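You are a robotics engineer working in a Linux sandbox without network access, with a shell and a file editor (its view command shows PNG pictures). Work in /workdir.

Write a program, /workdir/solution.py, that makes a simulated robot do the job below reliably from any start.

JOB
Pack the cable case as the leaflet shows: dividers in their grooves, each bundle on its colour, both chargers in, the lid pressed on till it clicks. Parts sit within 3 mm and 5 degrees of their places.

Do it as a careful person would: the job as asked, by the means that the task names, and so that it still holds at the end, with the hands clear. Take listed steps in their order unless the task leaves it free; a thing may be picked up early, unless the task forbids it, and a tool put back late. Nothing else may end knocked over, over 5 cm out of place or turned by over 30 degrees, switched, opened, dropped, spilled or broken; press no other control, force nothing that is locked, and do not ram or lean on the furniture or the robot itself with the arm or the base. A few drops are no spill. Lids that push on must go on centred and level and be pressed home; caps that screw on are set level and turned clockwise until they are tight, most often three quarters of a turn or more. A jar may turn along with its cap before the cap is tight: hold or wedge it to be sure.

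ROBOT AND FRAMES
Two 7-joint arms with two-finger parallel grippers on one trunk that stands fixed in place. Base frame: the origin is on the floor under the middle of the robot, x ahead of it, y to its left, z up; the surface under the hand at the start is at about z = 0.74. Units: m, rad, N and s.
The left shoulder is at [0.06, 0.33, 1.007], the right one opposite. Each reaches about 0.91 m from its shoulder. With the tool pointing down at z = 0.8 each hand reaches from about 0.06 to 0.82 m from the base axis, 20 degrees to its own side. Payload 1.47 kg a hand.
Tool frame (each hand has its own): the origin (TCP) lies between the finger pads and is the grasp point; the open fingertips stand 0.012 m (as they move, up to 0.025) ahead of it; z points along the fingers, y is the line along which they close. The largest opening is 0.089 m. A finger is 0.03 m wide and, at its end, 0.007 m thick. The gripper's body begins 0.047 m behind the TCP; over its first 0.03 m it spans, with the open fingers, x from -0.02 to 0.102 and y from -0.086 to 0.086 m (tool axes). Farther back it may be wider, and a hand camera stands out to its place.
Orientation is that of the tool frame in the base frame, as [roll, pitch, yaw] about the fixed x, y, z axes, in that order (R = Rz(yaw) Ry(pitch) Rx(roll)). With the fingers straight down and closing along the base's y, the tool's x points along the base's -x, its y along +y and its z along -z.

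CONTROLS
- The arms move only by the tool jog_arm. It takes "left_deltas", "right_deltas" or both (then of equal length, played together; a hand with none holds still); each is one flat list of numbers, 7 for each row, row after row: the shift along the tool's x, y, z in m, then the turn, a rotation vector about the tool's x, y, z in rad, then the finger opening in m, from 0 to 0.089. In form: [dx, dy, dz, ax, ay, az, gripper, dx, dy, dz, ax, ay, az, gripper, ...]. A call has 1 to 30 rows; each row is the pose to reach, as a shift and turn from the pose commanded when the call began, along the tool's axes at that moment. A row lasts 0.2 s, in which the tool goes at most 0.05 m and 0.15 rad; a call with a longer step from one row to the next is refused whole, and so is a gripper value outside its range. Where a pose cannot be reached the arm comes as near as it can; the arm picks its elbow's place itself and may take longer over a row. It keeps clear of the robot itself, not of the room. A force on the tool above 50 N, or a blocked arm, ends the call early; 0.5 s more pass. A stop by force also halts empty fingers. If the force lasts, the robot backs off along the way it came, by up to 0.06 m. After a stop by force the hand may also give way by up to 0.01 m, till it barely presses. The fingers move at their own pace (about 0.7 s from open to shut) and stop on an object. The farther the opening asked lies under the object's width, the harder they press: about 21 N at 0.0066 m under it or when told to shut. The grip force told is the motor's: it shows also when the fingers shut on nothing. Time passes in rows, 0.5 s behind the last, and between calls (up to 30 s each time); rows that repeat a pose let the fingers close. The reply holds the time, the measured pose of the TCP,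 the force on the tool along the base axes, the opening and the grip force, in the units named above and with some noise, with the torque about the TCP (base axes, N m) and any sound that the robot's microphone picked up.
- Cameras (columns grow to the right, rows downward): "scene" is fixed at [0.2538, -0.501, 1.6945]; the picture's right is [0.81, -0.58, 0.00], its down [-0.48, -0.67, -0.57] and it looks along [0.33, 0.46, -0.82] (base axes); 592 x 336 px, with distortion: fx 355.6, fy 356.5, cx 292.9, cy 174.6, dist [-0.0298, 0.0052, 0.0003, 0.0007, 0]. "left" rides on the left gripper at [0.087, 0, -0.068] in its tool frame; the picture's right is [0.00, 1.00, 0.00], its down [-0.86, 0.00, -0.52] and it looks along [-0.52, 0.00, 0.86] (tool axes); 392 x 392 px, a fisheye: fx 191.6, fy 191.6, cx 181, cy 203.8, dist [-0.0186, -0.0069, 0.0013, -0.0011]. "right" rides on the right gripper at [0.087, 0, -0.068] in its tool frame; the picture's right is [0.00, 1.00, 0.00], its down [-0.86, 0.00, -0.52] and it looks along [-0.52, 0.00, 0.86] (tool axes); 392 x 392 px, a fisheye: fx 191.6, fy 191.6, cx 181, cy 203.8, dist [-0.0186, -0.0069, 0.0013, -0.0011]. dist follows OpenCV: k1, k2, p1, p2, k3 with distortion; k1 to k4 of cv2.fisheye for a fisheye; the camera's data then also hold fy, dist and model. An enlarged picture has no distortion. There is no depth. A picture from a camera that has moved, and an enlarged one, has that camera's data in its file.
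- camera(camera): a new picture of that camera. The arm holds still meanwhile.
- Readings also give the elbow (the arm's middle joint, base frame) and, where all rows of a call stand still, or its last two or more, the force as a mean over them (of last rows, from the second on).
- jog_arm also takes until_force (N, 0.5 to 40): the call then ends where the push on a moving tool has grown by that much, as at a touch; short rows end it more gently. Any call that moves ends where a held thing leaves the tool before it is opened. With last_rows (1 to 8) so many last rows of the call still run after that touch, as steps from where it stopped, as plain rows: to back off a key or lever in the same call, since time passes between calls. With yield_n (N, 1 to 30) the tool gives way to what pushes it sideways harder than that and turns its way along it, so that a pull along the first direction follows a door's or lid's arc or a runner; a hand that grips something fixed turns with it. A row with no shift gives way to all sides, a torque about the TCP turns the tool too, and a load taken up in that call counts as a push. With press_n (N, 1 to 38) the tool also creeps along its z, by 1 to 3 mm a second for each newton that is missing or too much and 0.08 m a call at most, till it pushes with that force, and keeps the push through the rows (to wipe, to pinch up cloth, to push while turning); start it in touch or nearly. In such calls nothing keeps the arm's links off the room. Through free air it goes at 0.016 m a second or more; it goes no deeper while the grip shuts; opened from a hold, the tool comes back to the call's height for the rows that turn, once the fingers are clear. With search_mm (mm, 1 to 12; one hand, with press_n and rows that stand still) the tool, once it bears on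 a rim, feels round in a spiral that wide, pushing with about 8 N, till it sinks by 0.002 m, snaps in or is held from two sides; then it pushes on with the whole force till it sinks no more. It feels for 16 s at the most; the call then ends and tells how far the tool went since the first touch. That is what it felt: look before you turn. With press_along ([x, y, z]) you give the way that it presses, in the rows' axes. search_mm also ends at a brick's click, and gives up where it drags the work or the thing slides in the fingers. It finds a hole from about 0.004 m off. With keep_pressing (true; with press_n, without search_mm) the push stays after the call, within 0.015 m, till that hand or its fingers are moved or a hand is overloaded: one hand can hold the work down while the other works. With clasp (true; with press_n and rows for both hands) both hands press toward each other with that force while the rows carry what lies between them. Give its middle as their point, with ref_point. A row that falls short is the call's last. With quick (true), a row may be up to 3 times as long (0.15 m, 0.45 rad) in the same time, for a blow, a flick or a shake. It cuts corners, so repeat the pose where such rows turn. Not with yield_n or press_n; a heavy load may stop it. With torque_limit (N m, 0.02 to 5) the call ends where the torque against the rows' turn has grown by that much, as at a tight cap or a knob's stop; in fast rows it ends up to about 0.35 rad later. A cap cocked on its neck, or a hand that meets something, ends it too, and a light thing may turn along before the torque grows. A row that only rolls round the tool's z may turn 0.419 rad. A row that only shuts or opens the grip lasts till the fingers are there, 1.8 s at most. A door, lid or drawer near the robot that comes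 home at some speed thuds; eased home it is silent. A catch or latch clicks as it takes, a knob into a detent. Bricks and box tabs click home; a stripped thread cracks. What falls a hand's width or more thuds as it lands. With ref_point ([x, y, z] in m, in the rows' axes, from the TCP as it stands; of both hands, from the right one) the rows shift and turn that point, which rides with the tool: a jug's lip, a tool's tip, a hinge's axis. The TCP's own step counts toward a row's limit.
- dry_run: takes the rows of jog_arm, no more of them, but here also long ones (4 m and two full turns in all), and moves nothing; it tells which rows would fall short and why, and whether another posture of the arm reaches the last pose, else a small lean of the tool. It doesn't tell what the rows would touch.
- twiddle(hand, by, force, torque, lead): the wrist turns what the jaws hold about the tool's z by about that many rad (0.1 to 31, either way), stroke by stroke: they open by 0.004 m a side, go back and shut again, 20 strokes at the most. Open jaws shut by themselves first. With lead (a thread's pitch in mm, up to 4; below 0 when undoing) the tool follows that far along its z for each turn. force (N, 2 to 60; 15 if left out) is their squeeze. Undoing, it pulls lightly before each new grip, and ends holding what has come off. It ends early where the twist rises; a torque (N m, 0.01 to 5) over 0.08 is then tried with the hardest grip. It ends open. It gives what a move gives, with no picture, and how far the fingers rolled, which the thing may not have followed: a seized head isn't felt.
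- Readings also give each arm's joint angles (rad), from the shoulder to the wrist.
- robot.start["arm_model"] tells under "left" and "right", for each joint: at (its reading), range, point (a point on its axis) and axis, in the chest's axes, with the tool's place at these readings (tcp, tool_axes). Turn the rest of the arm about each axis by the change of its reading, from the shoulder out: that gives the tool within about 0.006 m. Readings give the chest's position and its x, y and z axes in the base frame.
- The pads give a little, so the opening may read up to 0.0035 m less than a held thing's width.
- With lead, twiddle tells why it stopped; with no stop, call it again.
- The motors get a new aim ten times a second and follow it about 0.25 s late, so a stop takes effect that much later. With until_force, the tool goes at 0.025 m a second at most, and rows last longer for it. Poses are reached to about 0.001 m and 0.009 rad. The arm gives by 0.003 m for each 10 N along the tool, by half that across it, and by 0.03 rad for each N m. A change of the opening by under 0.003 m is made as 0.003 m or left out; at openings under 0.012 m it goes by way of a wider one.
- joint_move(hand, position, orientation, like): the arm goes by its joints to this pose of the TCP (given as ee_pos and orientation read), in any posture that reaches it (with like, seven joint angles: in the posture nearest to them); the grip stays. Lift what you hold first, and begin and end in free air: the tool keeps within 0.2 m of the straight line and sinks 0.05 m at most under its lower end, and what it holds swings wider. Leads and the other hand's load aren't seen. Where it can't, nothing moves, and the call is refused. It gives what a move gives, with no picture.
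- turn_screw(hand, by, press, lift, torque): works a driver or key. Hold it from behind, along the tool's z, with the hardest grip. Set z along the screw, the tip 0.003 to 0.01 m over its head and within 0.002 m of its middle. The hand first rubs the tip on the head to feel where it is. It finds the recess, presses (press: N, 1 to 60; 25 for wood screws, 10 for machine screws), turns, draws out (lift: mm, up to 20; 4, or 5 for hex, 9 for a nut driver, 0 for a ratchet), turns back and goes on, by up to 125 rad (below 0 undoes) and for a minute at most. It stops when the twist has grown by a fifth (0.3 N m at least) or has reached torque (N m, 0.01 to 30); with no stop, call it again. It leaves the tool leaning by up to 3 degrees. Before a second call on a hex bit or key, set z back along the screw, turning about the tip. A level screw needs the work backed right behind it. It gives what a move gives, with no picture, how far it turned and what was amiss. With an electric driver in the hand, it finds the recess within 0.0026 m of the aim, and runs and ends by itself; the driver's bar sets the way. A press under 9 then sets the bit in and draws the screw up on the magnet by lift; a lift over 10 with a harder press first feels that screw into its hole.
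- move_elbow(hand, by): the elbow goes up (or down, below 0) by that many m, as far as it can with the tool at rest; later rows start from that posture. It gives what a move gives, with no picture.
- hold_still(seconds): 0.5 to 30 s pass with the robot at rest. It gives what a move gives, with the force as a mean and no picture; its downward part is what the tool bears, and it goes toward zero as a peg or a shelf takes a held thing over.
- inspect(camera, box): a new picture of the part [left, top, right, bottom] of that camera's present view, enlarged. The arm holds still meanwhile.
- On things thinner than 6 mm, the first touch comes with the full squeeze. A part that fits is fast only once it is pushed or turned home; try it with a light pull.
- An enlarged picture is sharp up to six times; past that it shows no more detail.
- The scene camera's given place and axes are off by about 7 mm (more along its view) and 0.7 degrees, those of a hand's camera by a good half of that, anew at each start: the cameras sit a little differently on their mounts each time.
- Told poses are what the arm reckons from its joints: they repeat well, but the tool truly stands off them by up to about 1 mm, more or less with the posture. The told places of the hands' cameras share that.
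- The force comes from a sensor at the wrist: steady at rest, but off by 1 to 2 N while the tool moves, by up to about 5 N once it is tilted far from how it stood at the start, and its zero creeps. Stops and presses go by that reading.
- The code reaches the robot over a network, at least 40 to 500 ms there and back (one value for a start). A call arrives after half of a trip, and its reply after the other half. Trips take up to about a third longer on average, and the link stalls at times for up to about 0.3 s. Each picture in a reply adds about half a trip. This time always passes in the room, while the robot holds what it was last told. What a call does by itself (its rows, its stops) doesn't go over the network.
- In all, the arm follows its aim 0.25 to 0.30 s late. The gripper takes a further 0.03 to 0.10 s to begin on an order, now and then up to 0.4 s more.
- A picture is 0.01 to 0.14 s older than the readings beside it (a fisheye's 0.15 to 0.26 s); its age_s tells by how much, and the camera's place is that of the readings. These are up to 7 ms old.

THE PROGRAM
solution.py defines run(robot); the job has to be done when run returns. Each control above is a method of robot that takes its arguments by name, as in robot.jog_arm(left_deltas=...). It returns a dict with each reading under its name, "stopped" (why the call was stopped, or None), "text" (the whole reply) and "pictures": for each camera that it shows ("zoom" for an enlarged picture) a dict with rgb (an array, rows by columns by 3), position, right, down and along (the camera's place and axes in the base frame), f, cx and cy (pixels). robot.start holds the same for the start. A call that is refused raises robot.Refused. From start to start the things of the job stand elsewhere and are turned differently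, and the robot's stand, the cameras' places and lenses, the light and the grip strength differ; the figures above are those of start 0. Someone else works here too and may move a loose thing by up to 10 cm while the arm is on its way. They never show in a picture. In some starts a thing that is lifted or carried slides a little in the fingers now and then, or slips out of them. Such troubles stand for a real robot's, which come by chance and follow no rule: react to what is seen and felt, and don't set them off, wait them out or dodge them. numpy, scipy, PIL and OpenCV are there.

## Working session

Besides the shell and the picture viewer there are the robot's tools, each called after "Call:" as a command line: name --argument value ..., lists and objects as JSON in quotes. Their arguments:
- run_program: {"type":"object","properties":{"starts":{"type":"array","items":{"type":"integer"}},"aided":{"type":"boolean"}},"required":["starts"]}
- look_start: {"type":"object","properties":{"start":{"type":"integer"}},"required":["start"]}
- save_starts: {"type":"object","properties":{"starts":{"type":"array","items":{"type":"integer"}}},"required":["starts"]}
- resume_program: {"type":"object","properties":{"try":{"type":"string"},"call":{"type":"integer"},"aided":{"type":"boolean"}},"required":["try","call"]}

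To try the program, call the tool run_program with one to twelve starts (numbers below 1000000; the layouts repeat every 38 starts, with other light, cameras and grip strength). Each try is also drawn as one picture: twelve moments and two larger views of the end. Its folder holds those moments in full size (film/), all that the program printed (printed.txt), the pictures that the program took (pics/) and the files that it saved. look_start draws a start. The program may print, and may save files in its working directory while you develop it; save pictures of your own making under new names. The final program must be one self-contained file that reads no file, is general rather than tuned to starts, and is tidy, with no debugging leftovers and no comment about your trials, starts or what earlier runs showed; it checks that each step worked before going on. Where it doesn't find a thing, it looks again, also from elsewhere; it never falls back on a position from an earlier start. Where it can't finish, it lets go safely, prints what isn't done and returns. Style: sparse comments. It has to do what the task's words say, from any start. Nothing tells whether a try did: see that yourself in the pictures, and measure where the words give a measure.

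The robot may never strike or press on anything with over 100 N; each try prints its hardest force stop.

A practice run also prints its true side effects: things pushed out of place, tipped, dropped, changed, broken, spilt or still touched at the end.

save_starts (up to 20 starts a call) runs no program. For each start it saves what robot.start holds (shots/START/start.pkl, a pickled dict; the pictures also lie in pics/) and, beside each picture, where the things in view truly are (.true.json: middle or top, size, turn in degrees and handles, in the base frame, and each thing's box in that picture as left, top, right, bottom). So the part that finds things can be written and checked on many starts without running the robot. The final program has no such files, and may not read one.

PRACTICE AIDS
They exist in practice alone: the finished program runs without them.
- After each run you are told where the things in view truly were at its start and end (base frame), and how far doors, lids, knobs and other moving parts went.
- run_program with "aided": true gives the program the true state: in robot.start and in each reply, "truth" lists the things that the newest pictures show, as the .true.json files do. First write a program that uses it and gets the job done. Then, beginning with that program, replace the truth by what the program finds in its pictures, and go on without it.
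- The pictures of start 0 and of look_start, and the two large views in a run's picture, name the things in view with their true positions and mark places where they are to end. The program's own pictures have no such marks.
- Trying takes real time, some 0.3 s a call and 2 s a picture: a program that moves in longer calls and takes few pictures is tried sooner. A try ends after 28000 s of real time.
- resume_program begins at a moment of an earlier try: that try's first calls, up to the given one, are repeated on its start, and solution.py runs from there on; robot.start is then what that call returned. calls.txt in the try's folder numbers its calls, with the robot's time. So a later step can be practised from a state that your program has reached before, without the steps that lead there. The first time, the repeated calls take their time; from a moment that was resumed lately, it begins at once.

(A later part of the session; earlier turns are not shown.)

View /tmp/a.png

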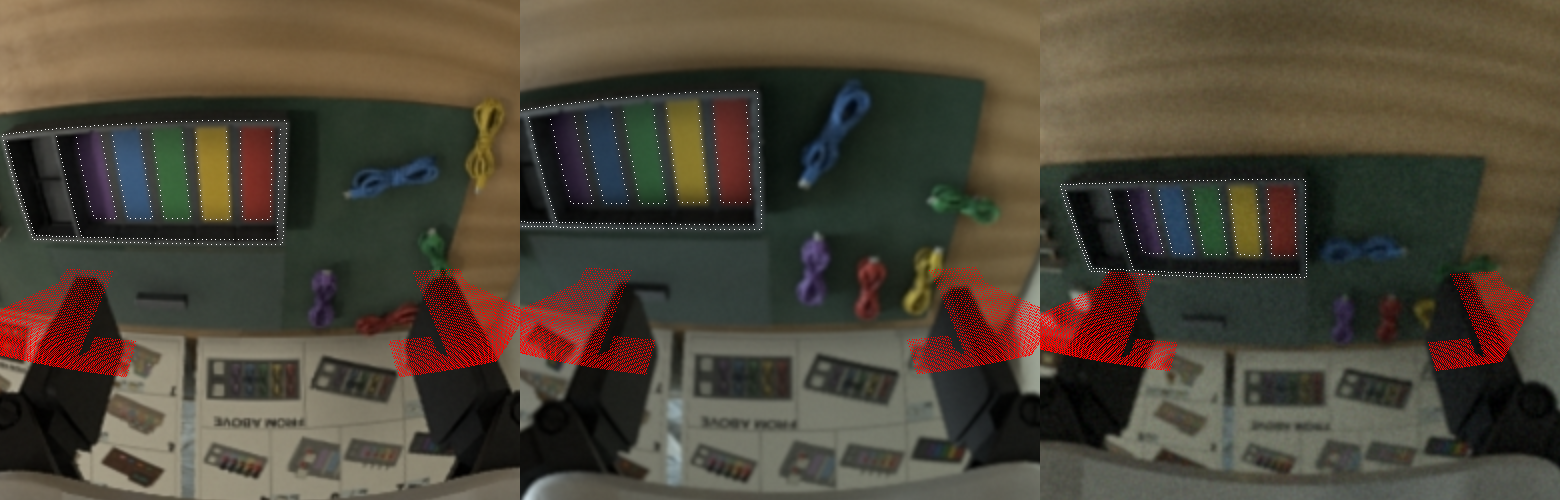

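```bash
cd /workdir; ls; ls src dev runs; cat src/a_core.py
```

```text
dev
lay.py
lay2.py
pics
runs
shots
solution.py
src
start0
dev:
e1.py
e10.py
e11.py
e2.py
e3.py
e4.py
e5.py
e6.py
e7.py
e8.py
e9.py
geo.pkl
geo.py
kin.py
leaf.py
mont.py
t_case.py
util.py
xlib.py

runs:
002_start1
004_start4
005_start4
006_start4
007_start4
008_start4
009_start4
010_start4
010_start5
011_start4
011_start5
012_start4
012_start5
013_start4
013_start5
014_start4
014_start5
015_start4
015_start5
016_start0
016_start13
016_start14
016_start22
016_start7
017_start14
017_start5

src:
a_core.py
b_case.py
"""Packs the cable case: dividers, cable bundles, chargers, lid."""

import itertools

import cv2
import numpy as np
from scipy.ndimage import gaussian_filter1d, map_coordinates
from scipy.spatial.transform import Rotation

cv2.setNumThreads(1)

MM = 0.001
DEG = np.pi / 180
TABLE = 0.74
inv = np.linalg.inv
norm = np.linalg.norm


class Setback(Exception):
    """A step did not work; it may be tried again."""


# Poses are 4 x 4 matrices.


def shift(x=0.0, y=0.0, z=0.0):
    pose = np.eye(4)
    pose[:3, 3] = x, y, z
    return pose


def turn(x=0.0, y=0.0, z=0.0):
    pose = np.eye(4)
    pose[:3, :3] = cv2.Rodrigues(np.array([x, y, z], float))[0]
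    return pose


def step(change):
    return shift(*change[:3]) @ turn(*change[3:])


def change_of(pose):
    return np.r_[pose[:3, 3], Rotation.from_matrix(pose[:3, :3]).as_rotvec()]


def apply(pose, points):
    return np.asarray(points, float) @ pose[:3, :3].T + pose[:3, 3]


def place_of(pose):
    return pose[:3, 3].copy()


def yaw_of(pose):
    return np.arctan2(pose[1, 0], pose[0, 0])


def tilt_of(pose):
    return np.arccos(np.clip(pose[2, 2], -1, 1))


def level(position, yaw):
    return shift(*position) @ turn(z=yaw)


def raised(pose, height):
    return shift(z=height) @ pose


def wrap(angle):
    return (angle + np.pi) % (2 * np.pi) - np.pi


def corners(low, high):
    return np.array(list(itertools.product(*zip(low, high))), float)


def hand(yaw, lean=0.0, roll=0.0):
    """Fingers down, camera towards yaw; lean swings the fingers towards the camera's side."""
    return turn(z=yaw) @ turn(x=np.pi) @ turn(y=lean) @ turn(x=roll)


def finger_length(opening):
    return 0.025 - 0.013 * (max(opening - 0.008, 0) / 0.081) ** 2.6


# Pictures.


class View:
    """A picture with its camera's pose. A hand's view knows what the gripper hides."""

    def __init__(self, picture, tool=None, opening=0.0, mount=np.eye(4)):
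        self.rgb = cv2.GaussianBlur(picture["rgb"].astype(np.float32), (0, 0), 0.7)
        self.focal = np.array([picture["f"], picture.get("fy", picture["f"])])
        self.centre = np.array([picture["cx"], picture["cy"]])
        self.model, self.dist = picture.get("model"), np.array(picture.get("dist", []), float)
        self.told = shift(*picture["position"])
        axes = np.c_[picture["right"], picture["down"], picture["along"]]
        self.told[:3, :3] = Rotation.from_matrix(axes).as_matrix()
        self.camera = self.told @ mount
        self.tool, self.opening = tool, opening

    @property
    def eye(self):
        return self.camera[:3, 3]

    def project(self, points):
        local = (np.asarray(points) - self.eye) @ self.camera[:3, :3]
        side, depth = local[..., :2], local[..., 2:]
        if self.model == "fisheye":
            radius = norm(side, axis=-1, keepdims=True) + 1e-9
            angle = np.arctan2(radius, depth)
            side = side / radius * angle * np.polyval([*self.dist[::-1], 1], np.minimum(angle, 1.3) ** 2)
        else:
            side = side / np.maximum(depth, 1e-3)
            if self.model == "radial":
                square = np.minimum((side**2).sum(-1, keepdims=True), 2)
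                side = side * np.polyval([self.dist[1], self.dist[0], 1], square)
        return side * self.focal + self.centre

    def pixel_size(self, point):
        return norm(point - self.eye) / self.focal[0]

    def sees(self, points):
        pixels = self.project(points)
        seen = ((pixels > 2) & (pixels < np.array(self.rgb.shape[1::-1]) - 3)).all(-1)
        if self.model == "fisheye":
            seen &= norm(pixels - self.centre, axis=-1) < 0.98 * self.focal[0]
        if self.tool is None:
            return seen
        eye, local = apply(inv(self.tool), self.eye), apply(inv(self.tool), points)
        half = self.opening / 2
        for x in (0.016, -0.016):
            part = (eye[0] - x) / np.maximum(eye[0] - local[..., 0], 1e-6)
            y = np.abs(eye[1] + part * (local[..., 1] - eye[1]))
            z = eye[2] + part * (local[..., 2] - eye[2])
            outer = half + 0.0155 + np.clip(0.006 - z, 0, 1) * 1.1
            finger = (z < finger_length(self.opening) + MM) & (y > half - MM) & (y < outer)
            seen &= ~((part < 1) & (finger | (z < -0.04)))
        return seen

    def sample(self, pixels):
        pixels = np.ascontiguousarray(pixels, np.float32)
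        return cv2.remap(self.rgb, pixels, None, cv2.INTER_LINEAR, borderMode=cv2.BORDER_REPLICATE)


class Chart:
    """A view redrawn on the xy plane of a pose, with rows along x and columns along y."""

    def __init__(self, view, pose, half_x, half_y, pitch):
        self.pose, self.pitch, self.half = pose, pitch, np.array([half_x, half_y])
        self.x, self.y = np.meshgrid(
            np.arange(-half_x, half_x, pitch), np.arange(-half_y, half_y, pitch), indexing="ij"
        )
        self.points = apply(pose, np.dstack([self.x, self.y, 0 * self.x]))
        self.seen = view.sees(self.points)
        self.rgb = view.sample(view.project(self.points))

    def clean(self, mask, close=0.0, open_=0.0):
        mask = (mask & self.seen).astype(np.uint8)
        for operation, width in ((cv2.MORPH_CLOSE, close), (cv2.MORPH_OPEN, open_)):
            size = 2 * round(width / self.pitch / 2) + 1
            mask = cv2.morphologyEx(mask, operation, cv2.getStructuringElement(cv2.MORPH_ELLIPSE, (size, size)))
        return mask > 0

    def blobs(self, mask, least_area):
        count, labels, stats, _ = cv2.connectedComponentsWithStats(mask.astype(np.uint8))
        areas = stats[:, cv2.CC_STAT_AREA] * self.pitch**2
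        return [labels == k for k in sorted(range(1, count), key=lambda k: -areas[k]) if areas[k] >= least_area]

    def box(self, blob):
        """The smallest box round a blob: its pose (x along the long side), length and width."""
        flat = np.c_[self.x[blob], self.y[blob]].astype(np.float32) / np.float32(MM)
        (x, y), (length, width), angle = cv2.minAreaRect(flat)
        if length < width:
            length, width, angle = width, length, angle + 90
        return self.pose @ level((x * MM, y * MM, 0), angle * DEG), length * MM, width * MM

    def within(self, pose, half_x, half_y):
        local = np.abs(apply(inv(pose), self.points))
        return (local[..., 0] < half_x) & (local[..., 1] < half_y)


# Fitting a thing's edges to pictures. An edge point holds its place, its direction and the
# colour weights whose sum rises towards the left of that direction.


def edge(start, end, weights, spacing=4 * MM):
    start, end = np.array(start, float), np.array(end, float)
    length = norm(end - start)
    count = max(1, round(length / spacing))
    points = start + np.outer((np.arange(count) + 0.5) / count, end - start)
    return np.c_[points, np.tile(np.r_[(end - start) / length, weights], (count, 1))]


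def loop(points, weights, spacing=4 * MM):
    return np.vstack([edge(a, b, weights, spacing) for a, b in zip(points, np.roll(points, -1, 0))])


def rectangle(x0, x1, y0, y1, z):
    return np.array([(x0, y0, z), (x1, y0, z), (x1, y1, z), (x0, y1, z)], float)


def silhouette(view, pose, vertices, weights, spacing):
    pixels = view.project(apply(pose, vertices)).astype(np.float32)
    order = cv2.convexHull(pixels, clockwise=True, returnPoints=False)[:, 0]
    hull = vertices[order]
    sides = [(a, b) for a, b in zip(hull, np.roll(hull, -1, 0)) if norm(b - a) > 0.6 * spacing]
    return np.vstack([edge(a, b, weights, spacing) for a, b in sides])


def edge_pixels(view, pose, edges):
    pixels = view.project(apply(pose, edges[:, :3]))
    along = view.project(apply(pose, edges[:, :3] + MM * edges[:, 3:6])) - pixels
    along /= norm(along, axis=1, keepdims=True) + 1e-9
    return pixels, along, np.c_[along[:, 1], -along[:, 0]]


def match_edges(view, pose, edges, reach):
    """For each edge point: the pixel where the picture shows it, its normal and whether it was found."""
    pixels, along, normal = edge_pixels(view, pose, edges)
    span = max(reach / view.pixel_size(place_of(pose)), 2.0)
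    offsets = np.arange(-span - 1.5, span + 1.51, 0.5)
    line = pixels[:, None] + offsets[None, :, None] * normal[:, None]
    colours = np.mean([view.sample(line + t * along[:, None]) for t in (-2, 0, 2)], axis=0)
    slope = 2 * gaussian_filter1d((colours * edges[:, None, 6:]).sum(2), 1.2, axis=1, order=1)
    slope /= 0.5 * (colours.mean(2) + view.rgb.mean())
    best = 2 + np.argmax((slope * np.exp(-0.5 * (offsets / span) ** 2))[:, 2:-2], axis=1)
    rows = np.arange(len(best))
    best += np.argmax([slope[rows, best + k] for k in (-1, 0, 1)], axis=0) - 1
    before, peak, after = (slope[rows, best + k] for k in (-1, 0, 1))
    found = (peak > 0.015) & (peak >= before) & (peak >= after)
    fraction = np.clip(0.5 * (before - after) / (before - 2 * peak + after - 1e-9), -1, 1)
    return pixels + normal * (offsets[best] + 0.5 * fraction)[:, None], normal, found


def visible_edges(view, pose, outline):
    edges = outline(view, pose)
    return edges[view.sees(apply(pose, edges[:, :3]))]


def slide_to_edges(view, pose, outline, reach, swing, pitch):
    """The shift and yaw, on a grid, at which the outline meets the most contrast."""
    edges = visible_edges(view, pose, outline)
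    if len(edges) < 8:
        return pose
    blur = max(0.6 * pitch / view.pixel_size(place_of(pose)), 0.7)
    smooth = cv2.GaussianBlur(np.log(view.rgb + 12), (0, 0), blur)
    lever = norm(edges[:, :2], axis=1).max()
    grid = np.arange(-round(reach / pitch), round(reach / pitch) + 1) * pitch
    shifts = np.array([(x, y, 0) for x in grid for y in grid]) @ pose[:3, :3].T
    best = -np.inf, pose
    for yaw in np.arange(-round(swing * lever / pitch), round(swing * lever / pitch) + 1) * pitch / lever:
        turned = pose @ turn(z=yaw)
        normal = edge_pixels(view, turned, edges)[2] * blur
        pixels = view.project(apply(turned, edges[:, :3])[None] + shifts[:, None])
        inner, outer = (cv2.remap(smooth, np.float32(pixels + s * normal), None, cv2.INTER_LINEAR,
                                  borderMode=cv2.BORDER_REPLICATE) for s in (1, -1))
        score = np.tanh(4 * ((inner - outer) * edges[:, 6:]).sum(2)).sum(1)
        if score.max() > best[0]:
            best = score.max(), shift(*shifts[score.argmax()]) @ turned
    return best[1]


def fit(views, pose, outline, spread, reaches, mount_spread=None):
    """Refines a pose, and with mount_spread the camera's mount, on the edges in the views.

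    spread is the expected error of each of the pose's six freedoms. Returns the pose, the
    mount's correction and the share of the edge points that were met.
    """
    prior = np.r_[spread, mount_spread or ()] + 1e-7
    state = np.zeros(len(prior))
    cameras = [view.camera for view in views]

    def adopt(state):
        mount = step(state[6:]) if mount_spread else np.eye(4)
        for view, camera in zip(views, cameras):
            view.camera = camera @ mount
        return pose @ step(state[:6]), mount

    def misses(state):
        now = adopt(state)[0]
        return np.concatenate([
            ((view.project(apply(now, points)) - pixels) * normal).sum(1) * view.pixel_size(place_of(now))
            for view, points, pixels, normal in matches
        ])

    for reach in reaches:
        now, matches, total = adopt(state)[0], [], 0
        for view in views:
            edges = visible_edges(view, now, outline)
            total += len(edges)
            if len(edges):
                pixels, normal, found = match_edges(view, now, edges, reach)
                matches.append((view, edges[found, :3], pixels[found], normal[found]))
        if sum(len(match[1]) for match in matches) < 6:
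            return (*adopt(0 * state), 0.0)
        miss = misses(state)
        slopes = np.array([(misses(state + d) - miss) / 1e-5 for d in 1e-5 * np.eye(len(state))]).T * prior
        move = np.zeros(len(state))
        for scale in np.geomspace(reach, max(reach / 5, 0.2 * MM), 6):
            weight = 1 / (1 + ((miss + slopes @ move) / scale) ** 2) ** 1.5 / (0.6 * MM) ** 2
            normal_matrix = slopes.T * weight @ slopes + np.eye(len(state))
            move = -np.linalg.solve(normal_matrix, slopes.T * weight @ miss + state / prior)
        state = state + move * prior
    tolerance = max(0.5 * MM, 0.7 * views[0].pixel_size(place_of(pose)))
    share = (np.abs(misses(state)) < tolerance).sum() / total
    return (*adopt(state), share)
```

```bash
cd /workdir; cat src/b_case.py; cat dev/kin.py; cat dev/xlib.py; cat dev/t_case.py; cat dev/util.py
```

```text
# The case. Its origin is the middle of its underside; y runs from the charger bay to the red lane.

COLOURS = ("purple", "blue", "green", "yellow", "red")
HUES = ((272, 28), (212, 18), (128, 26), (52, 11), (4, 14))
CONTRASTS = np.array([(0.3, -1, 0.7), (-1, 0.1, 0.9), (-0.7, 1, -0.3), (0.55, 0.45, -1), (1, -0.5, -0.5)])
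BLUISH = np.array([-0.3, 0.1, 1.0])
FLOOR, RIM = 4 * MM, 36 * MM
LANES = (-57.9 + 46 * np.arange(5)) * MM
GROOVES = (-35.1 + 46 * np.arange(4)) * MM
BAY = -116.3 * MM
PATCH_EDGES = np.vstack([
    loop(rectangle(-58 * MM, 58 * MM, y - 16 * MM, y + 16 * MM, FLOOR), weights, 7 * MM)
    for y, weights in zip(LANES, CONTRASTS)
])
OUTER_EDGES = loop(rectangle(-70, 70, -155, 155, 36) * MM, BLUISH, 5 * MM)
INNER_EDGES = np.vstack([
    loop(rectangle(-64, 64, y0, y1, 36)[::-1] * MM, BLUISH, 5 * MM) for y0, y1 in ((-149, -83.6), (-79.5, 149))
])


def colour_mask(rgb, colour):
    hue, saturation, value = cv2.split(cv2.cvtColor(rgb / 255, cv2.COLOR_RGB2HSV))
    middle, width = HUES[colour]
    least = (0.2, 0.36, 0.38, 0.5, 0.4)[colour]
    return (np.abs((hue - middle + 180) % 360 - 180) < width) & (saturation > least) & (value > 0.07)


def case_outline(dividers=False, patches=True):
    def outline(view, pose):
        eye = apply(inv(pose), view.eye)
        facing = np.cross(INNER_EDGES[:, 3:6], eye - INNER_EDGES[:, :3])[:, 2] < -8 * MM
        edges = [OUTER_EDGES, INNER_EDGES[facing]]
        if patches:
            floor = PATCH_EDGES[:, :3]
            mouth = floor + (eye - floor) * (RIM - FLOOR) / (eye[2] - FLOOR)
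            clear = (np.abs(mouth[:, 0]) < 62 * MM) & (mouth[:, 1] > -78 * MM) & (mouth[:, 1] < 147 * MM)
            if dividers:
                lane = LANES[np.abs(floor[:, 1:2] - LANES).argmin(1)]
                clear &= np.abs(mouth[:, 1] - lane) < 19.5 * MM
            edges.append(PATCH_EDGES[clear])
        return np.vstack(edges)

    return outline


def spot_case(view, height):
    """The case's rough pose from its row of five colours, or None."""
    chart = Chart(view, shift(0.55, 0, height + FLOOR), 0.4, 0.65, 4 * MM)
    maps = [cv2.blur(np.float32(colour_mask(chart.rgb, k) & chart.seen), (5, 5)) for k in range(5)]
    best = 0, None
    for yaw in np.arange(0, 360, 4) * DEG:
        score = 0
        for share, y in zip(maps, LANES):
            total = 0
            for x in (-0.044, -0.015, 0.015, 0.044):
                rows, columns, _ = apply(turn(z=yaw), (x, y, 0)) / chart.pitch
                total = total + cv2.warpAffine(share, np.float32([[1, 0, -columns], [0, 1, -rows]]), share.shape[::-1])
            score = score + np.sqrt(total / 4) / 5
        if score.max() > best[0]:
            x, y, _ = chart.points[score >= score.max() - 1e-3].mean(0)
            best = score.max(), level((x, y, height), yaw)
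    return best[1] if best[0] > 0.62 else None


def fit_case(view, pose, outline, reach):
    """The case's pose near a guess, or None."""
    if reach > 3 * MM:
        pose = slide_to_edges(view, pose, outline, reach, reach / 0.2, 2 * MM)
    spread = (3 * MM, 3 * MM, 0.5 * MM, 0.001, 0.001, 0.02)
    found, _, share = fit([view], pose, outline, spread, np.array([2.5, 1.5, 1, 0.8]) * MM)
    return (level((*found[:2, 3], pose[2, 3]), yaw_of(found)), share) if share > 0.0 else None
import numpy as np
from scipy.spatial.transform import Rotation as Rot
def rod(a,t):
    K=np.array([[0,-a[2],a[1]],[a[2],0,-a[0]],[-a[1],a[0],0]]); return np.eye(3)+np.sin(t)*K+(1-np.cos(t))*K@K
class Kin:
    def __init__(s,start,h):
        m=start['arm_model'][h]; C=np.array(start['chest axes']).T; o=np.array(start['chest position'])
        s.at=np.array(m['at']); s.rng=np.array(m['range']); s.pt=np.array(m['point'])@C.T+o
        s.ax=np.array(m['axis'])@C.T; s.ax/=np.linalg.norm(s.ax,axis=1)[:,None]
        s.tcp=C@np.array(m['tcp'])+o; s.R=Rot.from_matrix(C@np.array(m['tool_axes']).T).as_matrix()
    def fk(s,q):
        R=np.eye(3); t=np.zeros(3); P=[];A=[]
        for i in range(7):
            P.append(R@s.pt[i]+t); A.append(R@s.ax[i])
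            Q=rod(s.ax[i],q[i]-s.at[i]); t=t+R@(s.pt[i]-Q@s.pt[i]); R=R@Q
        return R@s.tcp+t,R@s.R,np.array(P),np.array(A)
    def ik(s,p,R,q=None):
        if q is None:
            q=np.array([np.arctan2(p[1]-s.pt[0][1],p[0]-s.pt[0][0])*s.ax[0][2],0.5,0,1.5,0,1.0,0])
            _,R0,_,A=s.fk(q); v=R0.T@R[:,0]; q[6]=np.arctan2(v[1],v[0])*np.sign(A[6]@R0[:,2])
        q=np.array(q,float); free=[0,1,3,4,5,6]
        for it in range(40):
            p0,R0,P,A=s.fk(q); e=np.r_[p-p0,0.3*Rot.from_matrix(R@R0.T).as_rotvec()]
            if np.linalg.norm(e)<1e-5: break
            J=np.r_[np.cross(A,p0-P).T,0.3*A.T][:,free]
            d=np.linalg.solve(J.T@J+1e-4*np.eye(6),J.T@e); q[free]+=d/max(1,np.abs(d).max()/0.4)
        return q,np.linalg.norm(e)
import numpy as np, pickle, cv2, time
from PIL import Image
from scipy.spatial.transform import Rotation as Rot
np.set_printoptions(precision=4,suppress=True,linewidth=200)
def down(yaw=0.0,pitch=0.0,roll=0.0):
    return Rot.from_euler('z',yaw).as_matrix()@Rot.from_euler('y',-pitch).as_matrix()@Rot.from_euler('x',roll).as_matrix()@np.diag([-1.,1,-1])
def project(pic,P):
    P=np.atleast_2d(P)-pic['position']
    x,y,z=P@pic['right'],P@pic['down'],P@pic['along']
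    if pic.get('model')=='fisheye':
        r=np.hypot(x,y)+1e-12; t=np.arctan2(r,z); k=pic['dist']
        s=t*(1+k[0]*t**2+k[1]*t**4+k[2]*t**6+k[3]*t**8)/r
        return np.c_[pic['cx']+pic['f']*x*s,pic['cy']+pic['fy']*y*s]
    return np.c_[pic['cx']+pic['f']*x/z,pic['cy']+pic.get('fy',pic['f'])*y/z]
class X:
    def __init__(s,robot):
        s.r=robot; s.last=robot.start; s.op={h:robot.start[h+'_opening'] for h in('left','right')}; s.n=0
        s.cam={h:robot.start['pictures'].get(h) for h in('left','right')}
        s.truth=robot.start.get('truth'); s.saved=[]
        s.mount={}
        for h in ('left','right'):
            if s.cam[h] is not None: s.setmount(h,s.cam[h])
    def setmount(s,h,c):
        p,R=s.pose(h); s.cam[h]=c
        s.mount[h]=(R.T@(c['position']-p),R.T@np.c_[c['right'],c['down'],c['along']])
    def pose(s,h):
        return np.array(s.last[h+'_ee_pos']),Rot.from_euler('xyz',s.last[h+'_orientation']).as_matrix()
    def T(s,name): return [t for t in s.truth if t['name']==name]
    def take(s,r):
        if 'left_ee_pos' in r: s.last=r
        return r
    def rep(s,h,tag=''):
        r=s.last; p,R=s.pose(h)
        print(tag,h,'t',r['clock'],p,Rot.from_matrix(R@down().T).as_euler('xyz'),'F',r[h+'_force'],'M',r[h+'_torque'],'op',r[h+'_opening'],r[h+'_grip_force'],'q',r[h+'_joint angles'],r['stopped'],[l for l in r['text'].split('\n') if not l.startswith(('left_','right_','chest','clock','left joints','right joints'))])
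    def move(s,h,p=None,R=None,op=None,turn=None,step=0.045,astep=0.14,hold=0,d=None,**kw):
        p0,R0=s.pose(h)
        if d is not None: p=p0+np.array(d)
        p=p0 if p is None else np.array(p,float); R=R0 if R is None else R
        if op is not None: s.op[h]=op
        dp=R0.T@(p-p0); rv=Rot.from_matrix(R0.T@R).as_rotvec()
        n=int(max(1,np.ceil(np.linalg.norm(dp)/step),np.ceil(np.linalg.norm(rv)/astep)))
        if n+hold>30:
            s.move(h,(p0+p)/2,R0@Rot.from_rotvec(rv/2).as_matrix(),step=step,astep=astep,**kw)
            return s.move(h,p,R,step=step,astep=astep,hold=hold,**kw)
        rows=[]
        for i in list(range(1,n+1))+[n]*hold: rows+=[*(dp*i/n),*(rv*i/n),min(s.op[h],0.089)]
        return s.take(s.r.jog_arm(**{h+'_deltas':[float(v) for v in rows]},**kw))
    def save(s,pic,h,tag):
        pic=dict(pic); pic['tag']=tag; pic['hand']=h
        if h!='scene': pic['pose']=s.pose(h); pic['opening']=s.last[h+'_opening']
        pic['truth']=s.last.get('truth')
        s.saved.append(pic); Image.fromarray(pic['rgb']).save(f'x{len(s.saved)-1:02d}_{tag}.png')
        return pic
    def dump(s): pickle.dump(s.saved,open('saved.pkl','wb'))
    def shot(s,h,tag):
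        r=s.take(s.r.camera(camera=h)); c=r['pictures'][h]
        if h!='scene': s.setmount(h,c)
        return s.save(c,h,tag)
    def now(s,h):
        p,R=s.pose(h); c=dict(s.cam[h]); m,A=s.mount[h]; A=R@A
        c.update(position=p+R@m,right=A[:,0],down=A[:,1],along=A[:,2]); return c
    def zoom(s,h,P,half,tag):
        c=s.now(h); P=np.array(P,float)
        u=project(c,P)[0]; w=max(half/np.linalg.norm(P-c['position'])*c['f'],20)
        box=[int(max(0,u[0]-w)),int(max(0,u[1]-w)),int(min(392,u[0]+w)),int(min(392,u[1]+w))]
        r=s.take(s.r.inspect(camera=h,box=box)); return s.save(r['pictures']['zoom'],h,tag)
    def aim(s,h,P,dist,R,off=(0,-0.25,1),**kw):
        m,A=s.mount[h]; v=np.array(off,float); v=R@A@v/np.linalg.norm(v)
        return s.move(h,np.array(P)-v*dist-R@m,R,**kw)
class Y(X):
    def __init__(s,robot):
        super().__init__(robot); s.K={h:Kin(robot.start,h) for h in('left','right')}
    def go(s,h,p,R):
        q,e=s.K[h].ik(np.array(p,float),R); q[6]=(q[6]+np.pi)%(2*np.pi)-np.pi
        try:
            s.take(s.r.joint_move(hand=h,position=[float(v) for v in p],orientation=[float(v) for v in Rot.from_matrix(R).as_euler('xyz')],like=[float(v) for v in q]))
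        except s.r.Refused as ex: print('REFUSED',ex,p,q,e); return
    def look(s,h,P,dist,R,off=(0,-0.25,1)):
        m,A=s.mount[h]; v=np.array(off,float); v=R@A@v/np.linalg.norm(v)
        s.go(h,np.array(P)-v*dist-R@m,R)
    def grip(s,h,op,n=3): return s.move(h,op=op,hold=n)
    def inhand(s,h,tag,half=0.07,off=(0.02,0,0.02)):
        p,R=s.pose(h); return s.zoom(h,p+R@np.array(off),half,tag)
class Z(Y):
    def __init__(s,robot):
        super().__init__(robot); s.cmd={h:s.pose(h) for h in('left','right')}
    def go(s,h,p,R):
        super().go(h,p,R); s.cmd[h]=(np.array(p,float),R)
    def path(s,h,poses,**kw):
        p0,R0=s.cmd[h]; rows=[]
        for p,R in poses: rows+=[*(R0.T@(p-p0)),*Rot.from_matrix(R0.T@R).as_rotvec(),min(s.op[h],0.089)]
        r=s.take(s.r.jog_arm(**{h+'_deltas':[float(v) for v in rows]},**kw)); s.cmd[h]=poses[-1]
        if r['stopped'] or 'press_n' in kw: s.cmd[h]=s.pose(h)
        return r
    def move(s,h,p=None,R=None,op=None,step=0.03,hold=0,d=None,**kw):
        p0,R0=s.cmd[h]
        if d is not None: p=p0+np.array(d)
        p=p0 if p is None else np.array(p,float); R=R0 if R is None else R
        if op is not None: s.op[h]=op
        rv=Rot.from_matrix(R0.T@R).as_rotvec(); n=int(max(1,np.ceil(np.linalg.norm(p-p0)/step),np.ceil(np.linalg.norm(rv)/0.14)))
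        return s.path(h,[(p0+(p-p0)*i/n,R0@Rot.from_rotvec(rv*i/n).as_matrix()) for i in list(range(1,n+1))+[n]*hold],**kw)
    def grip(s,h,op,n=0): return s.move(h,op=op,hold=n)
    def tr(s,*names):
        for t in s.last.get('truth',[]):
            if t['name'] in names: print('     ',t['name'],t['centre'],t['yaw'],t['tilt'],t['foot_top_z'])
import sys,json,pickle,time
exec(open('/workdir/src/a_core.py').read()); exec(open('/workdir/src/b_case.py').read())
from PIL import Image
np.set_printoptions(precision=2,suppress=True,linewidth=200)
def tool_of(r,h):
    T=shift(*r[h+'_ee_pos']); T[:3,:3]=Rotation.from_euler('xyz',r[h+'_orientation']).as_matrix(); return T
ims=[]
for s in range(0,38,3):
    r=pickle.load(open(f'/workdir/shots/{s}/start.pkl','rb')); T=json.load(open(f'/workdir/shots/{s}/pics/000_scene.true.json')); T=T if isinstance(T,list) else T['things']
    c=np.array([t for t in T if t['name']=='cable case'][0]['centre']); out=[]
    for h in('left','right','scene'):
        v=View(r['pictures'][h]) if h=='scene' else View(r['pictures'][h],tool_of(r,h),r[h+'_opening'])
        t=time.time(); P=spot_case(v,0.748); t1=time.time()
        if P is None: out.append(h+' none'); continue
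        Q,sh=fit_case(v,P,case_outline(),0.014)
        out.append(f'{h} {(P[:2,3]-c[:2])*1000} {yaw_of(P)/DEG:.0f} -> {(Q[:2,3]-c[:2])*1000} {yaw_of(Q)/DEG:.1f} {sh:.2f}')
        if h=='left' and len(ims)<3:
            im=cv2.resize(r['pictures'][h]['rgb'],None,fx=2,fy=2); e=visible_edges(v,Q,case_outline())
            for u in v.project(apply(Q,e[:,:3])): cv2.circle(im,tuple(int(round(a*2+.5)) for a in u),0,(255,255,255),-1)
            ch=Chart(v,shift(0.55,0,0.75),0.4,0.6,0.004)
            for u in v.project(ch.points[~ch.seen]): cv2.circle(im,tuple(int(a*2) for a in u),0,(255,0,0),-1)
            ims.append(im[200:700,100:620])
    print(s,' | '.join(out),round(t1-t,2),round(time.time()-t1,2))
Image.fromarray(np.hstack(ims)).save('/tmp/a.png')
from xlib import *
def ray(pic,uv):
    uv=np.atleast_2d(np.array(uv,float)); x=(uv[:,0]-pic['cx'])/pic['f']; y=(uv[:,1]-pic['cy'])/pic.get('fy',pic['f'])
    if pic.get('model')=='fisheye':
        x,y=cv2.fisheye.undistortPoints(np.c_[x,y][None],np.eye(3),np.array(pic['dist']))[0].T
    elif pic.get('model')=='radial':
        x,y=cv2.undistortPoints(np.c_[x,y][None],np.eye(3),np.array(pic['dist']))[:,0].T
    d=np.outer(x,pic['right'])+np.outer(y,pic['down'])+pic['along']; return d/np.linalg.norm(d,axis=1)[:,None]
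def atz(pic,uv,z):
    d=ray(pic,uv); return pic['position']+d*((z-pic['position'][2])/d[:,2])[:,None]
def tri(*obs):
    A=np.zeros((3,3)); b=np.zeros(3)
    for pic,uv in obs:
        d=ray(pic,uv)[0]; M=np.eye(3)-np.outer(d,d); A+=M; b+=M@pic['position']
    return np.linalg.solve(A,b)
def start(s): return pickle.load(open(f'/workdir/shots/{s}/start.pkl','rb'))
def grid(im,k=3,step=20):
    im=cv2.resize(im,None,fx=k,fy=k,interpolation=cv2.INTER_CUBIC)
    for u in range(0,im.shape[1]//k,step):
        cv2.line(im,(u*k,0),(u*k,8),(255,255,0)); cv2.putText(im,str(u),(u*k,20),0,0.35,(255,255,0))
    for v in range(0,im.shape[0]//k,step):
        cv2.line(im,(0,v*k),(8,v*k),(255,255,0)); cv2.putText(im,str(v),(10,v*k+4),0,0.35,(255,255,0))
    return im
def show(im,name='/tmp/a.png'): Image.fromarray(np.clip(im,0,255).astype(np.uint8)).save(name)
def cam(p,d):
    A=np.c_[p['right'],p['down'],p['along']]; B=A@Rot.from_rotvec(d[3:]).as_matrix()
    return dict(p,position=p['position']+A@d[:3],right=B[:,0],down=B[:,1],along=B[:,2])
def plane(p,o,U,V,ur,vr,k,gam=1.0,step=10):
    a,b=np.meshgrid(np.arange(*ur,1/k),np.arange(*vr,1/k))
    P=np.array(o)+(a.ravel()[:,None]*np.array(U)+b.ravel()[:,None]*np.array(V))/1000
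    uv=project(p,P).astype(np.float32).reshape(a.shape+(2,)); im=cv2.remap(p['rgb'],uv[...,0],uv[...,1],cv2.INTER_CUBIC)
    im=(255*(im/255)**gam).astype(np.uint8)
    if step:
      for u in range(ur[0],ur[1],step):
        c=int((u-ur[0])*k); im[::4,c]=(255,255,0); cv2.putText(im,str(u),(c+1,10),0,0.35,(255,0,0))
      for v in range(vr[0],vr[1],step):
        c=int((v-vr[0])*k); im[c,::4]=(255,255,0); cv2.putText(im,str(v),(1,c+10),0,0.35,(255,0,0))
    return im
```

View /workdir/start0/pics/000_scene.png

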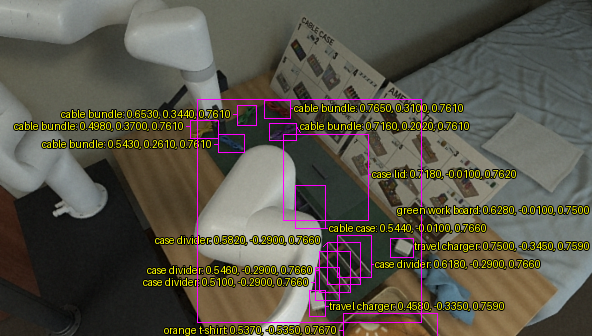

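```bash
cd /workdir; cat dev/e11.py; cat dev/e10.py; ls runs/017_start14 runs/017_start14/pics; cat shots/0/pics/000_scene.true.json | head -c 3000
```

```text
def run(robot):
    x=Z(robot); c=np.array(x.T('cable case')[0]['centre']); c[2]=0.748; c[0]=round((c[0]-0.0445)*20)/20+0.0445
    def near(p,name):
        t=min([t for t in x.last['truth'] if t['name']==name],key=lambda t:np.linalg.norm(np.array(t['centre'][:2])-p[:2])); return t
    def fmt(t,o): return f"{np.round((np.array(t['centre'])-o)*1000,0)} y{t['yaw']:.0f} t{t['tilt']}"
    def st(tag,o,name):
        r=x.last; print(tag,'tip',np.round((x.pose(h)[0]-o)*1000-[0,0,24.3],1),'F',r[h+'_force'],'op',r[h+'_opening'],r[h+'_grip_force'],fmt(near(o,name),o),'case',fmt(near(c,'cable case'),c),(r['stopped'] or '')[:20],[l for l in r['text'].split('\n') if 'sound' in l or 'hear' in l or 'click' in l])
    if c[1]<0:
        h='right'; x.go('left',[0.34,0.33,1.0],down(-0.5)); N='travel charger'
        t=x.T(N)[0]; a=np.radians(t['yaw']); R=down(a-np.pi/2); b=np.array(t['centre'])+Rot.from_euler('z',a-np.pi/2).apply([0.008,0,0])
        x.go(h,b+[-0.03,0,0.09],R); x.move(h,[b[0],b[1],0.81],op=0.055); x.move(h,[b[0],b[1],0.748+0.016+0.0243]); x.grip(h,0); x.move(h,d=[0,0,0.06])
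        P=c+[0.031,-0.11625,0]; G=P+[0.0075,0,0.0243]
        x.go(h,G+[0,0,0.075],down()); x.shot(h,'a'); st('over',P,N)
        for d in ([0,0.003,0],[0.003,0,0],[0,0,0]):
            x.move(h,G+d+[0,0,0.034]); x.move(h,G+d+[0,0,0.017],step=0.0012,until_force=3); st(f'down {d}',P,N); x.move(h,d=[0,0,0.016])
        for dy in (0,0.0005,-0.0005,0.0009,-0.0009):
            x.move(h,G+[0,dy,0.034]); x.move(h,G+[0,dy,0.017],step=0.0012,until_force=3); st(f'seat {dy}',P,N)
            x.grip(h,0.0372); st('  open',P,N); x.move(h,d=[0,0,0.012],step=0.003); st('  up',P,N)
            x.move(h,G+[0,0,0.031]); x.move(h,G+[0,0,0.020],step=0.0012,until_force=3); x.grip(h,0); st('  regrip',P,N)
        for dy in (0,0.0008,-0.0008):
            x.move(h,G+[0,dy,0.034]); x.move(h,G+[0,dy,0.028],step=0.0012,until_force=3); st(f'hover {dy}',P,N)
            x.grip(h,0.044); st('  drop',P,N); x.move(h,d=[0,0,0.004]); x.grip(h,0.0372)
            x.move(h,G+[0,0,0.031]); x.move(h,G+[0,0,0.020],step=0.0012,until_force=3); x.grip(h,0); st('  regrip',P,N)
    else:
        h='left'; x.go('right',[0.34,-0.33,1.0],down(0.5)); N='case lid'; L=np.array(x.T(N)[0]['centre']); L[2]=0.748; L[0]=c[0]+0.1735
        R=down(np.pi/2,0,0); x.go(h,L+[-0.06,0,0.11],R); x.grip(h,0.03)
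        x.move(h,L+[0,0,0.07]); x.move(h,L+[0,0,0.035],step=0.002,until_force=3); st('plate',L,N); x.move(h,d=[0,0,0.002]); x.grip(h,0); st('grip',L,N)
        x.move(h,d=[0,0,0.05],hold=3); st('lift',L,N); x.shot(h,'lid'); x.move(h,c+[0,0,x.cmd[h][0][2]-0.748]); st('over',c,N); z=x.cmd[h][0][2]
        for d in ([0,0.003,0],[0.003,0,0],[0,0.0015,0],[0.0015,0,0],[0,0,0]):
            x.move(h,c+d+[0,0,z-0.748-0.01]); x.move(h,d=[0,0,-0.02],step=0.0012,until_force=5); st(f'down {d}',c,N)
            if any(d): x.move(h,d=[0,0,0.012])
        x.shot(h,'lid')
        for f in (10,20,35):
            x.move(h,d=[0,0,-0.025],step=0.002,until_force=f); st(f'press {f}',c,N)
        print([l for l in x.last['text'].split('\n') if not l.startswith(('left','right','chest'))])
        x.move(h,hold=4,press_n=35); st('press_n',c,N); print([l for l in x.last['text'].split('\n') if not l.startswith(('left','right','chest'))])
        x.grip(h,0.03); x.move(h,d=[0,0,0.06]); st('end',c,N); x.shot(h,'lid')
    x.dump()
def run(robot):
    x=Z(robot); c=np.array(x.T('cable case')[0]['centre']); c[2]=0.748; c[0]=round((c[0]-0.0445)*20)/20+0.0445
    def near(p,name='cable bundle'):
        t=min([t for t in x.last['truth'] if t['name']==name],key=lambda t:np.linalg.norm(np.array(t['centre'][:2])-p[:2])); return t
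    def fmt(t,o): return f"{np.round((np.array(t['centre'])-o)*1000,0)} y{t['yaw']:.0f} t{t['tilt']}"
    h='left'; x.go('right',[0.34,-0.33,1.0],down(0.5))
    B=x.T('cable bundle'); k=PICK(B,c); dy=[-0.0015,0,0,0.001,-0.002][k]; t=B[k]; print('colour',k)
    a=np.radians(t['yaw']); w=np.array(t['centre'])+Rot.from_euler('z',a).apply([0.0055,0,0]); R=down(a+np.pi); W=c+[0,0.04,0]
    x.go(h,[w[0],w[1],0.86],R); x.move(h,[w[0],w[1],0.748+0.004+0.025],op=0.038); x.grip(h,0); x.move(h,d=[0,0,0.08])
    x.go(h,W+[0.0055,0,0.11],down(np.pi)); x.move(h,W+[0.0055,0,0.0332]); x.grip(h,0.038); x.move(h,d=[0,0,0.06]); x.move(h,R=down(np.pi,-0.52),op=0.02); x.shot(h,'lay')
    for th,u,z in [(30,-54,16)]*3+[(30,-54,14),(30,-52,16),(30,-54,18),(40,-50,16),(40,-50,16),(20,-57,17),(20,-57,17)]:
        t=near(W); a=np.radians(t['yaw']); R=down(a+np.pi,-np.radians(th)); off=R@[-0.015,0,0.025]
        w=np.array(t['centre'])+Rot.from_euler('z',a).apply([u/1000,dy,0]); w[2]=0.752+z/1000
        x.move(h,w-off+[0,0,0.025],R,op=0.02); x.move(h,w-off); f=x.last[h+'_force']; s=fmt(near(W),np.array(t['centre'])*[1,1,0]+[0,0,0.748]); x.grip(h,0); f2=x.last[h+'_force']; wd=x.last[h+'_opening']
        x.move(h,d=[0,0,0.03]); R=down(np.pi,-np.radians(th)); off=R@[-0.015,0,0.025]; w=W+[u/1000,dy,0.0045+z/1000]
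        x.move(h,w-off+[0,0,0.03],R); a0=fmt(near(W),W)
        if len(x.saved)<2: x.inhand(h,'held',0.08,(0.04,0,0.04))
        x.move(h,w-off); x.grip(h,0.0145); x.move(h,d=[0,0,0.025])
        print(th,u,z,'F',f[2],f2[2],f'w {wd*1000:.1f}',a0,'->',fmt(near(W),W))
    x.tr('cable case')
def PICK(B,c): return {-19:1,19:2,7:0,-177:3,-3:4}[int(round(B[1]['yaw']))]
runs/017_start14:
calls.txt
film
film.png
pics
printed.txt
saved.pkl
solution.py
x00_lid.png
x01_lid.png
x02_lid.png

runs/017_start14/pics:
000_left.json
000_left.png
000_right.json
000_right.png
000_scene.json
000_scene.png
012_left.json
012_left.png
032_left.json
032_left.png
041_left.json
041_left.png
{"time_s": 0.0, "things": [{"name": "case divider", "centre": [0.51, -0.29, 0.766], "size": [0.133, 0.003, 0.031], "yaw": -90.0, "tilt": 0, "foot_top_z": [0.751, 0.782], "box": [315, 267, 339, 300]}, {"name": "case divider", "centre": [0.546, -0.29, 0.766], "size": [0.133, 0.003, 0.031], "yaw": -90.0, "tilt": 0, "foot_top_z": [0.751, 0.782], "box": [319, 251, 350, 292]}, {"name": "case divider", "centre": [0.582, -0.29, 0.766], "size": [0.133, 0.003, 0.031], "yaw": -90.0, "tilt": 0, "foot_top_z": [0.751, 0.782], "box": [327, 242, 360, 284]}, {"name": "case divider", "centre": [0.618, -0.29, 0.766], "size": [0.133, 0.003, 0.031], "yaw": -90.0, "tilt": 0, "foot_top_z": [0.751, 0.782], "box": [337, 235, 371, 277]}, {"name": "cable bundle", "centre": [0.765, 0.31, 0.761], "size": [0.112, 0.031, 0.026], "yaw": -71.0, "tilt": 0, "foot_top_z": [0.748, 0.774], "box": [264, 100, 290, 118]}, {"name": "cable bundle", "centre": [0.498, 0.37, 0.761], "size": [0.111, 0.033, 0.026], "yaw": -177.0, "tilt": 0, "foot_top_z": [0.747, 0.774], "box": [190, 120, 218, 138]}, {"name": "cable bundle", "centre": [0.653, 0.344, 0.761], "size":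 [0.111, 0.033, 0.026], "yaw": 30.0, "tilt": 0, "foot_top_z": [0.748, 0.774], "box": [237, 105, 256, 125]}, {"name": "cable bundle", "centre": [0.543, 0.261, 0.761], "size": [0.112, 0.032, 0.026], "yaw": 106.0, "tilt": 0, "foot_top_z": [0.748, 0.774], "box": [218, 134, 244, 152]}, {"name": "cable bundle", "centre": [0.716, 0.202, 0.761], "size": [0.112, 0.035, 0.026], "yaw": 0.0, "tilt": 0, "foot_top_z": [0.748, 0.774], "box": [269, 123, 296, 140]}, {"name": "travel charger", "centre": [0.458, -0.335, 0.759], "size": [0.036, 0.058, 0.023], "yaw": 158.0, "tilt": 0, "foot_top_z": [0.748, 0.771], "box": [309, 290, 325, 316]}, {"name": "travel charger", "centre": [0.75, -0.345, 0.759], "size": [0.036, 0.058, 0.023], "yaw": 24.0, "tilt": 0, "foot_top_z": [0.748, 0.771], "box": [390, 238, 413, 257]}, {"name": "case lid", "centre": [0.718, -0.01, 0.762], "size": [0.317, 0.147, 0.029], "yaw": -90.0, "tilt": 0, "foot_top_z": [0.748, 0.777], "box": [283, 135, 368, 221]}, {"name": "cable case", "centre": [0.544, -0.01, 0.766], "size": [0.31, 0.14, 0.036], "yaw": -90.0, "tilt": 0, "foot_top_z": [0.748, 0.784], "box": [295, 185, 325, 228]}, {"name": "green work board", "centre": [0.628, -0.01, 0.75], "size": [0.76, 0.335, 0.02], "yaw": -90.0, "tilt": 0, "foot_top_z": [0.74, 0.76], "box": [197, 99, 421, 322]}, {"name": "orange t-shirt", "centre": [0.537, -0.535, 0.767], "corners": [[0.614, -0.474, 0.75], [0.469, -0.428, 0.766], [0.457, -0.642, 0.758], [0.62, -0.661, 0.752]], "top_z": 0.813, "own_corners": [[0.528, -0.574, 0.746], [0.546, -0.588, 0.745], [0.628, -0.542, 0.746], [0.458, -0.631, 0.745]], "lies_open": 0.25, "neck": [0.488, -0.531, 0.745], "box": [343, 313, 437, 353]}]}
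```

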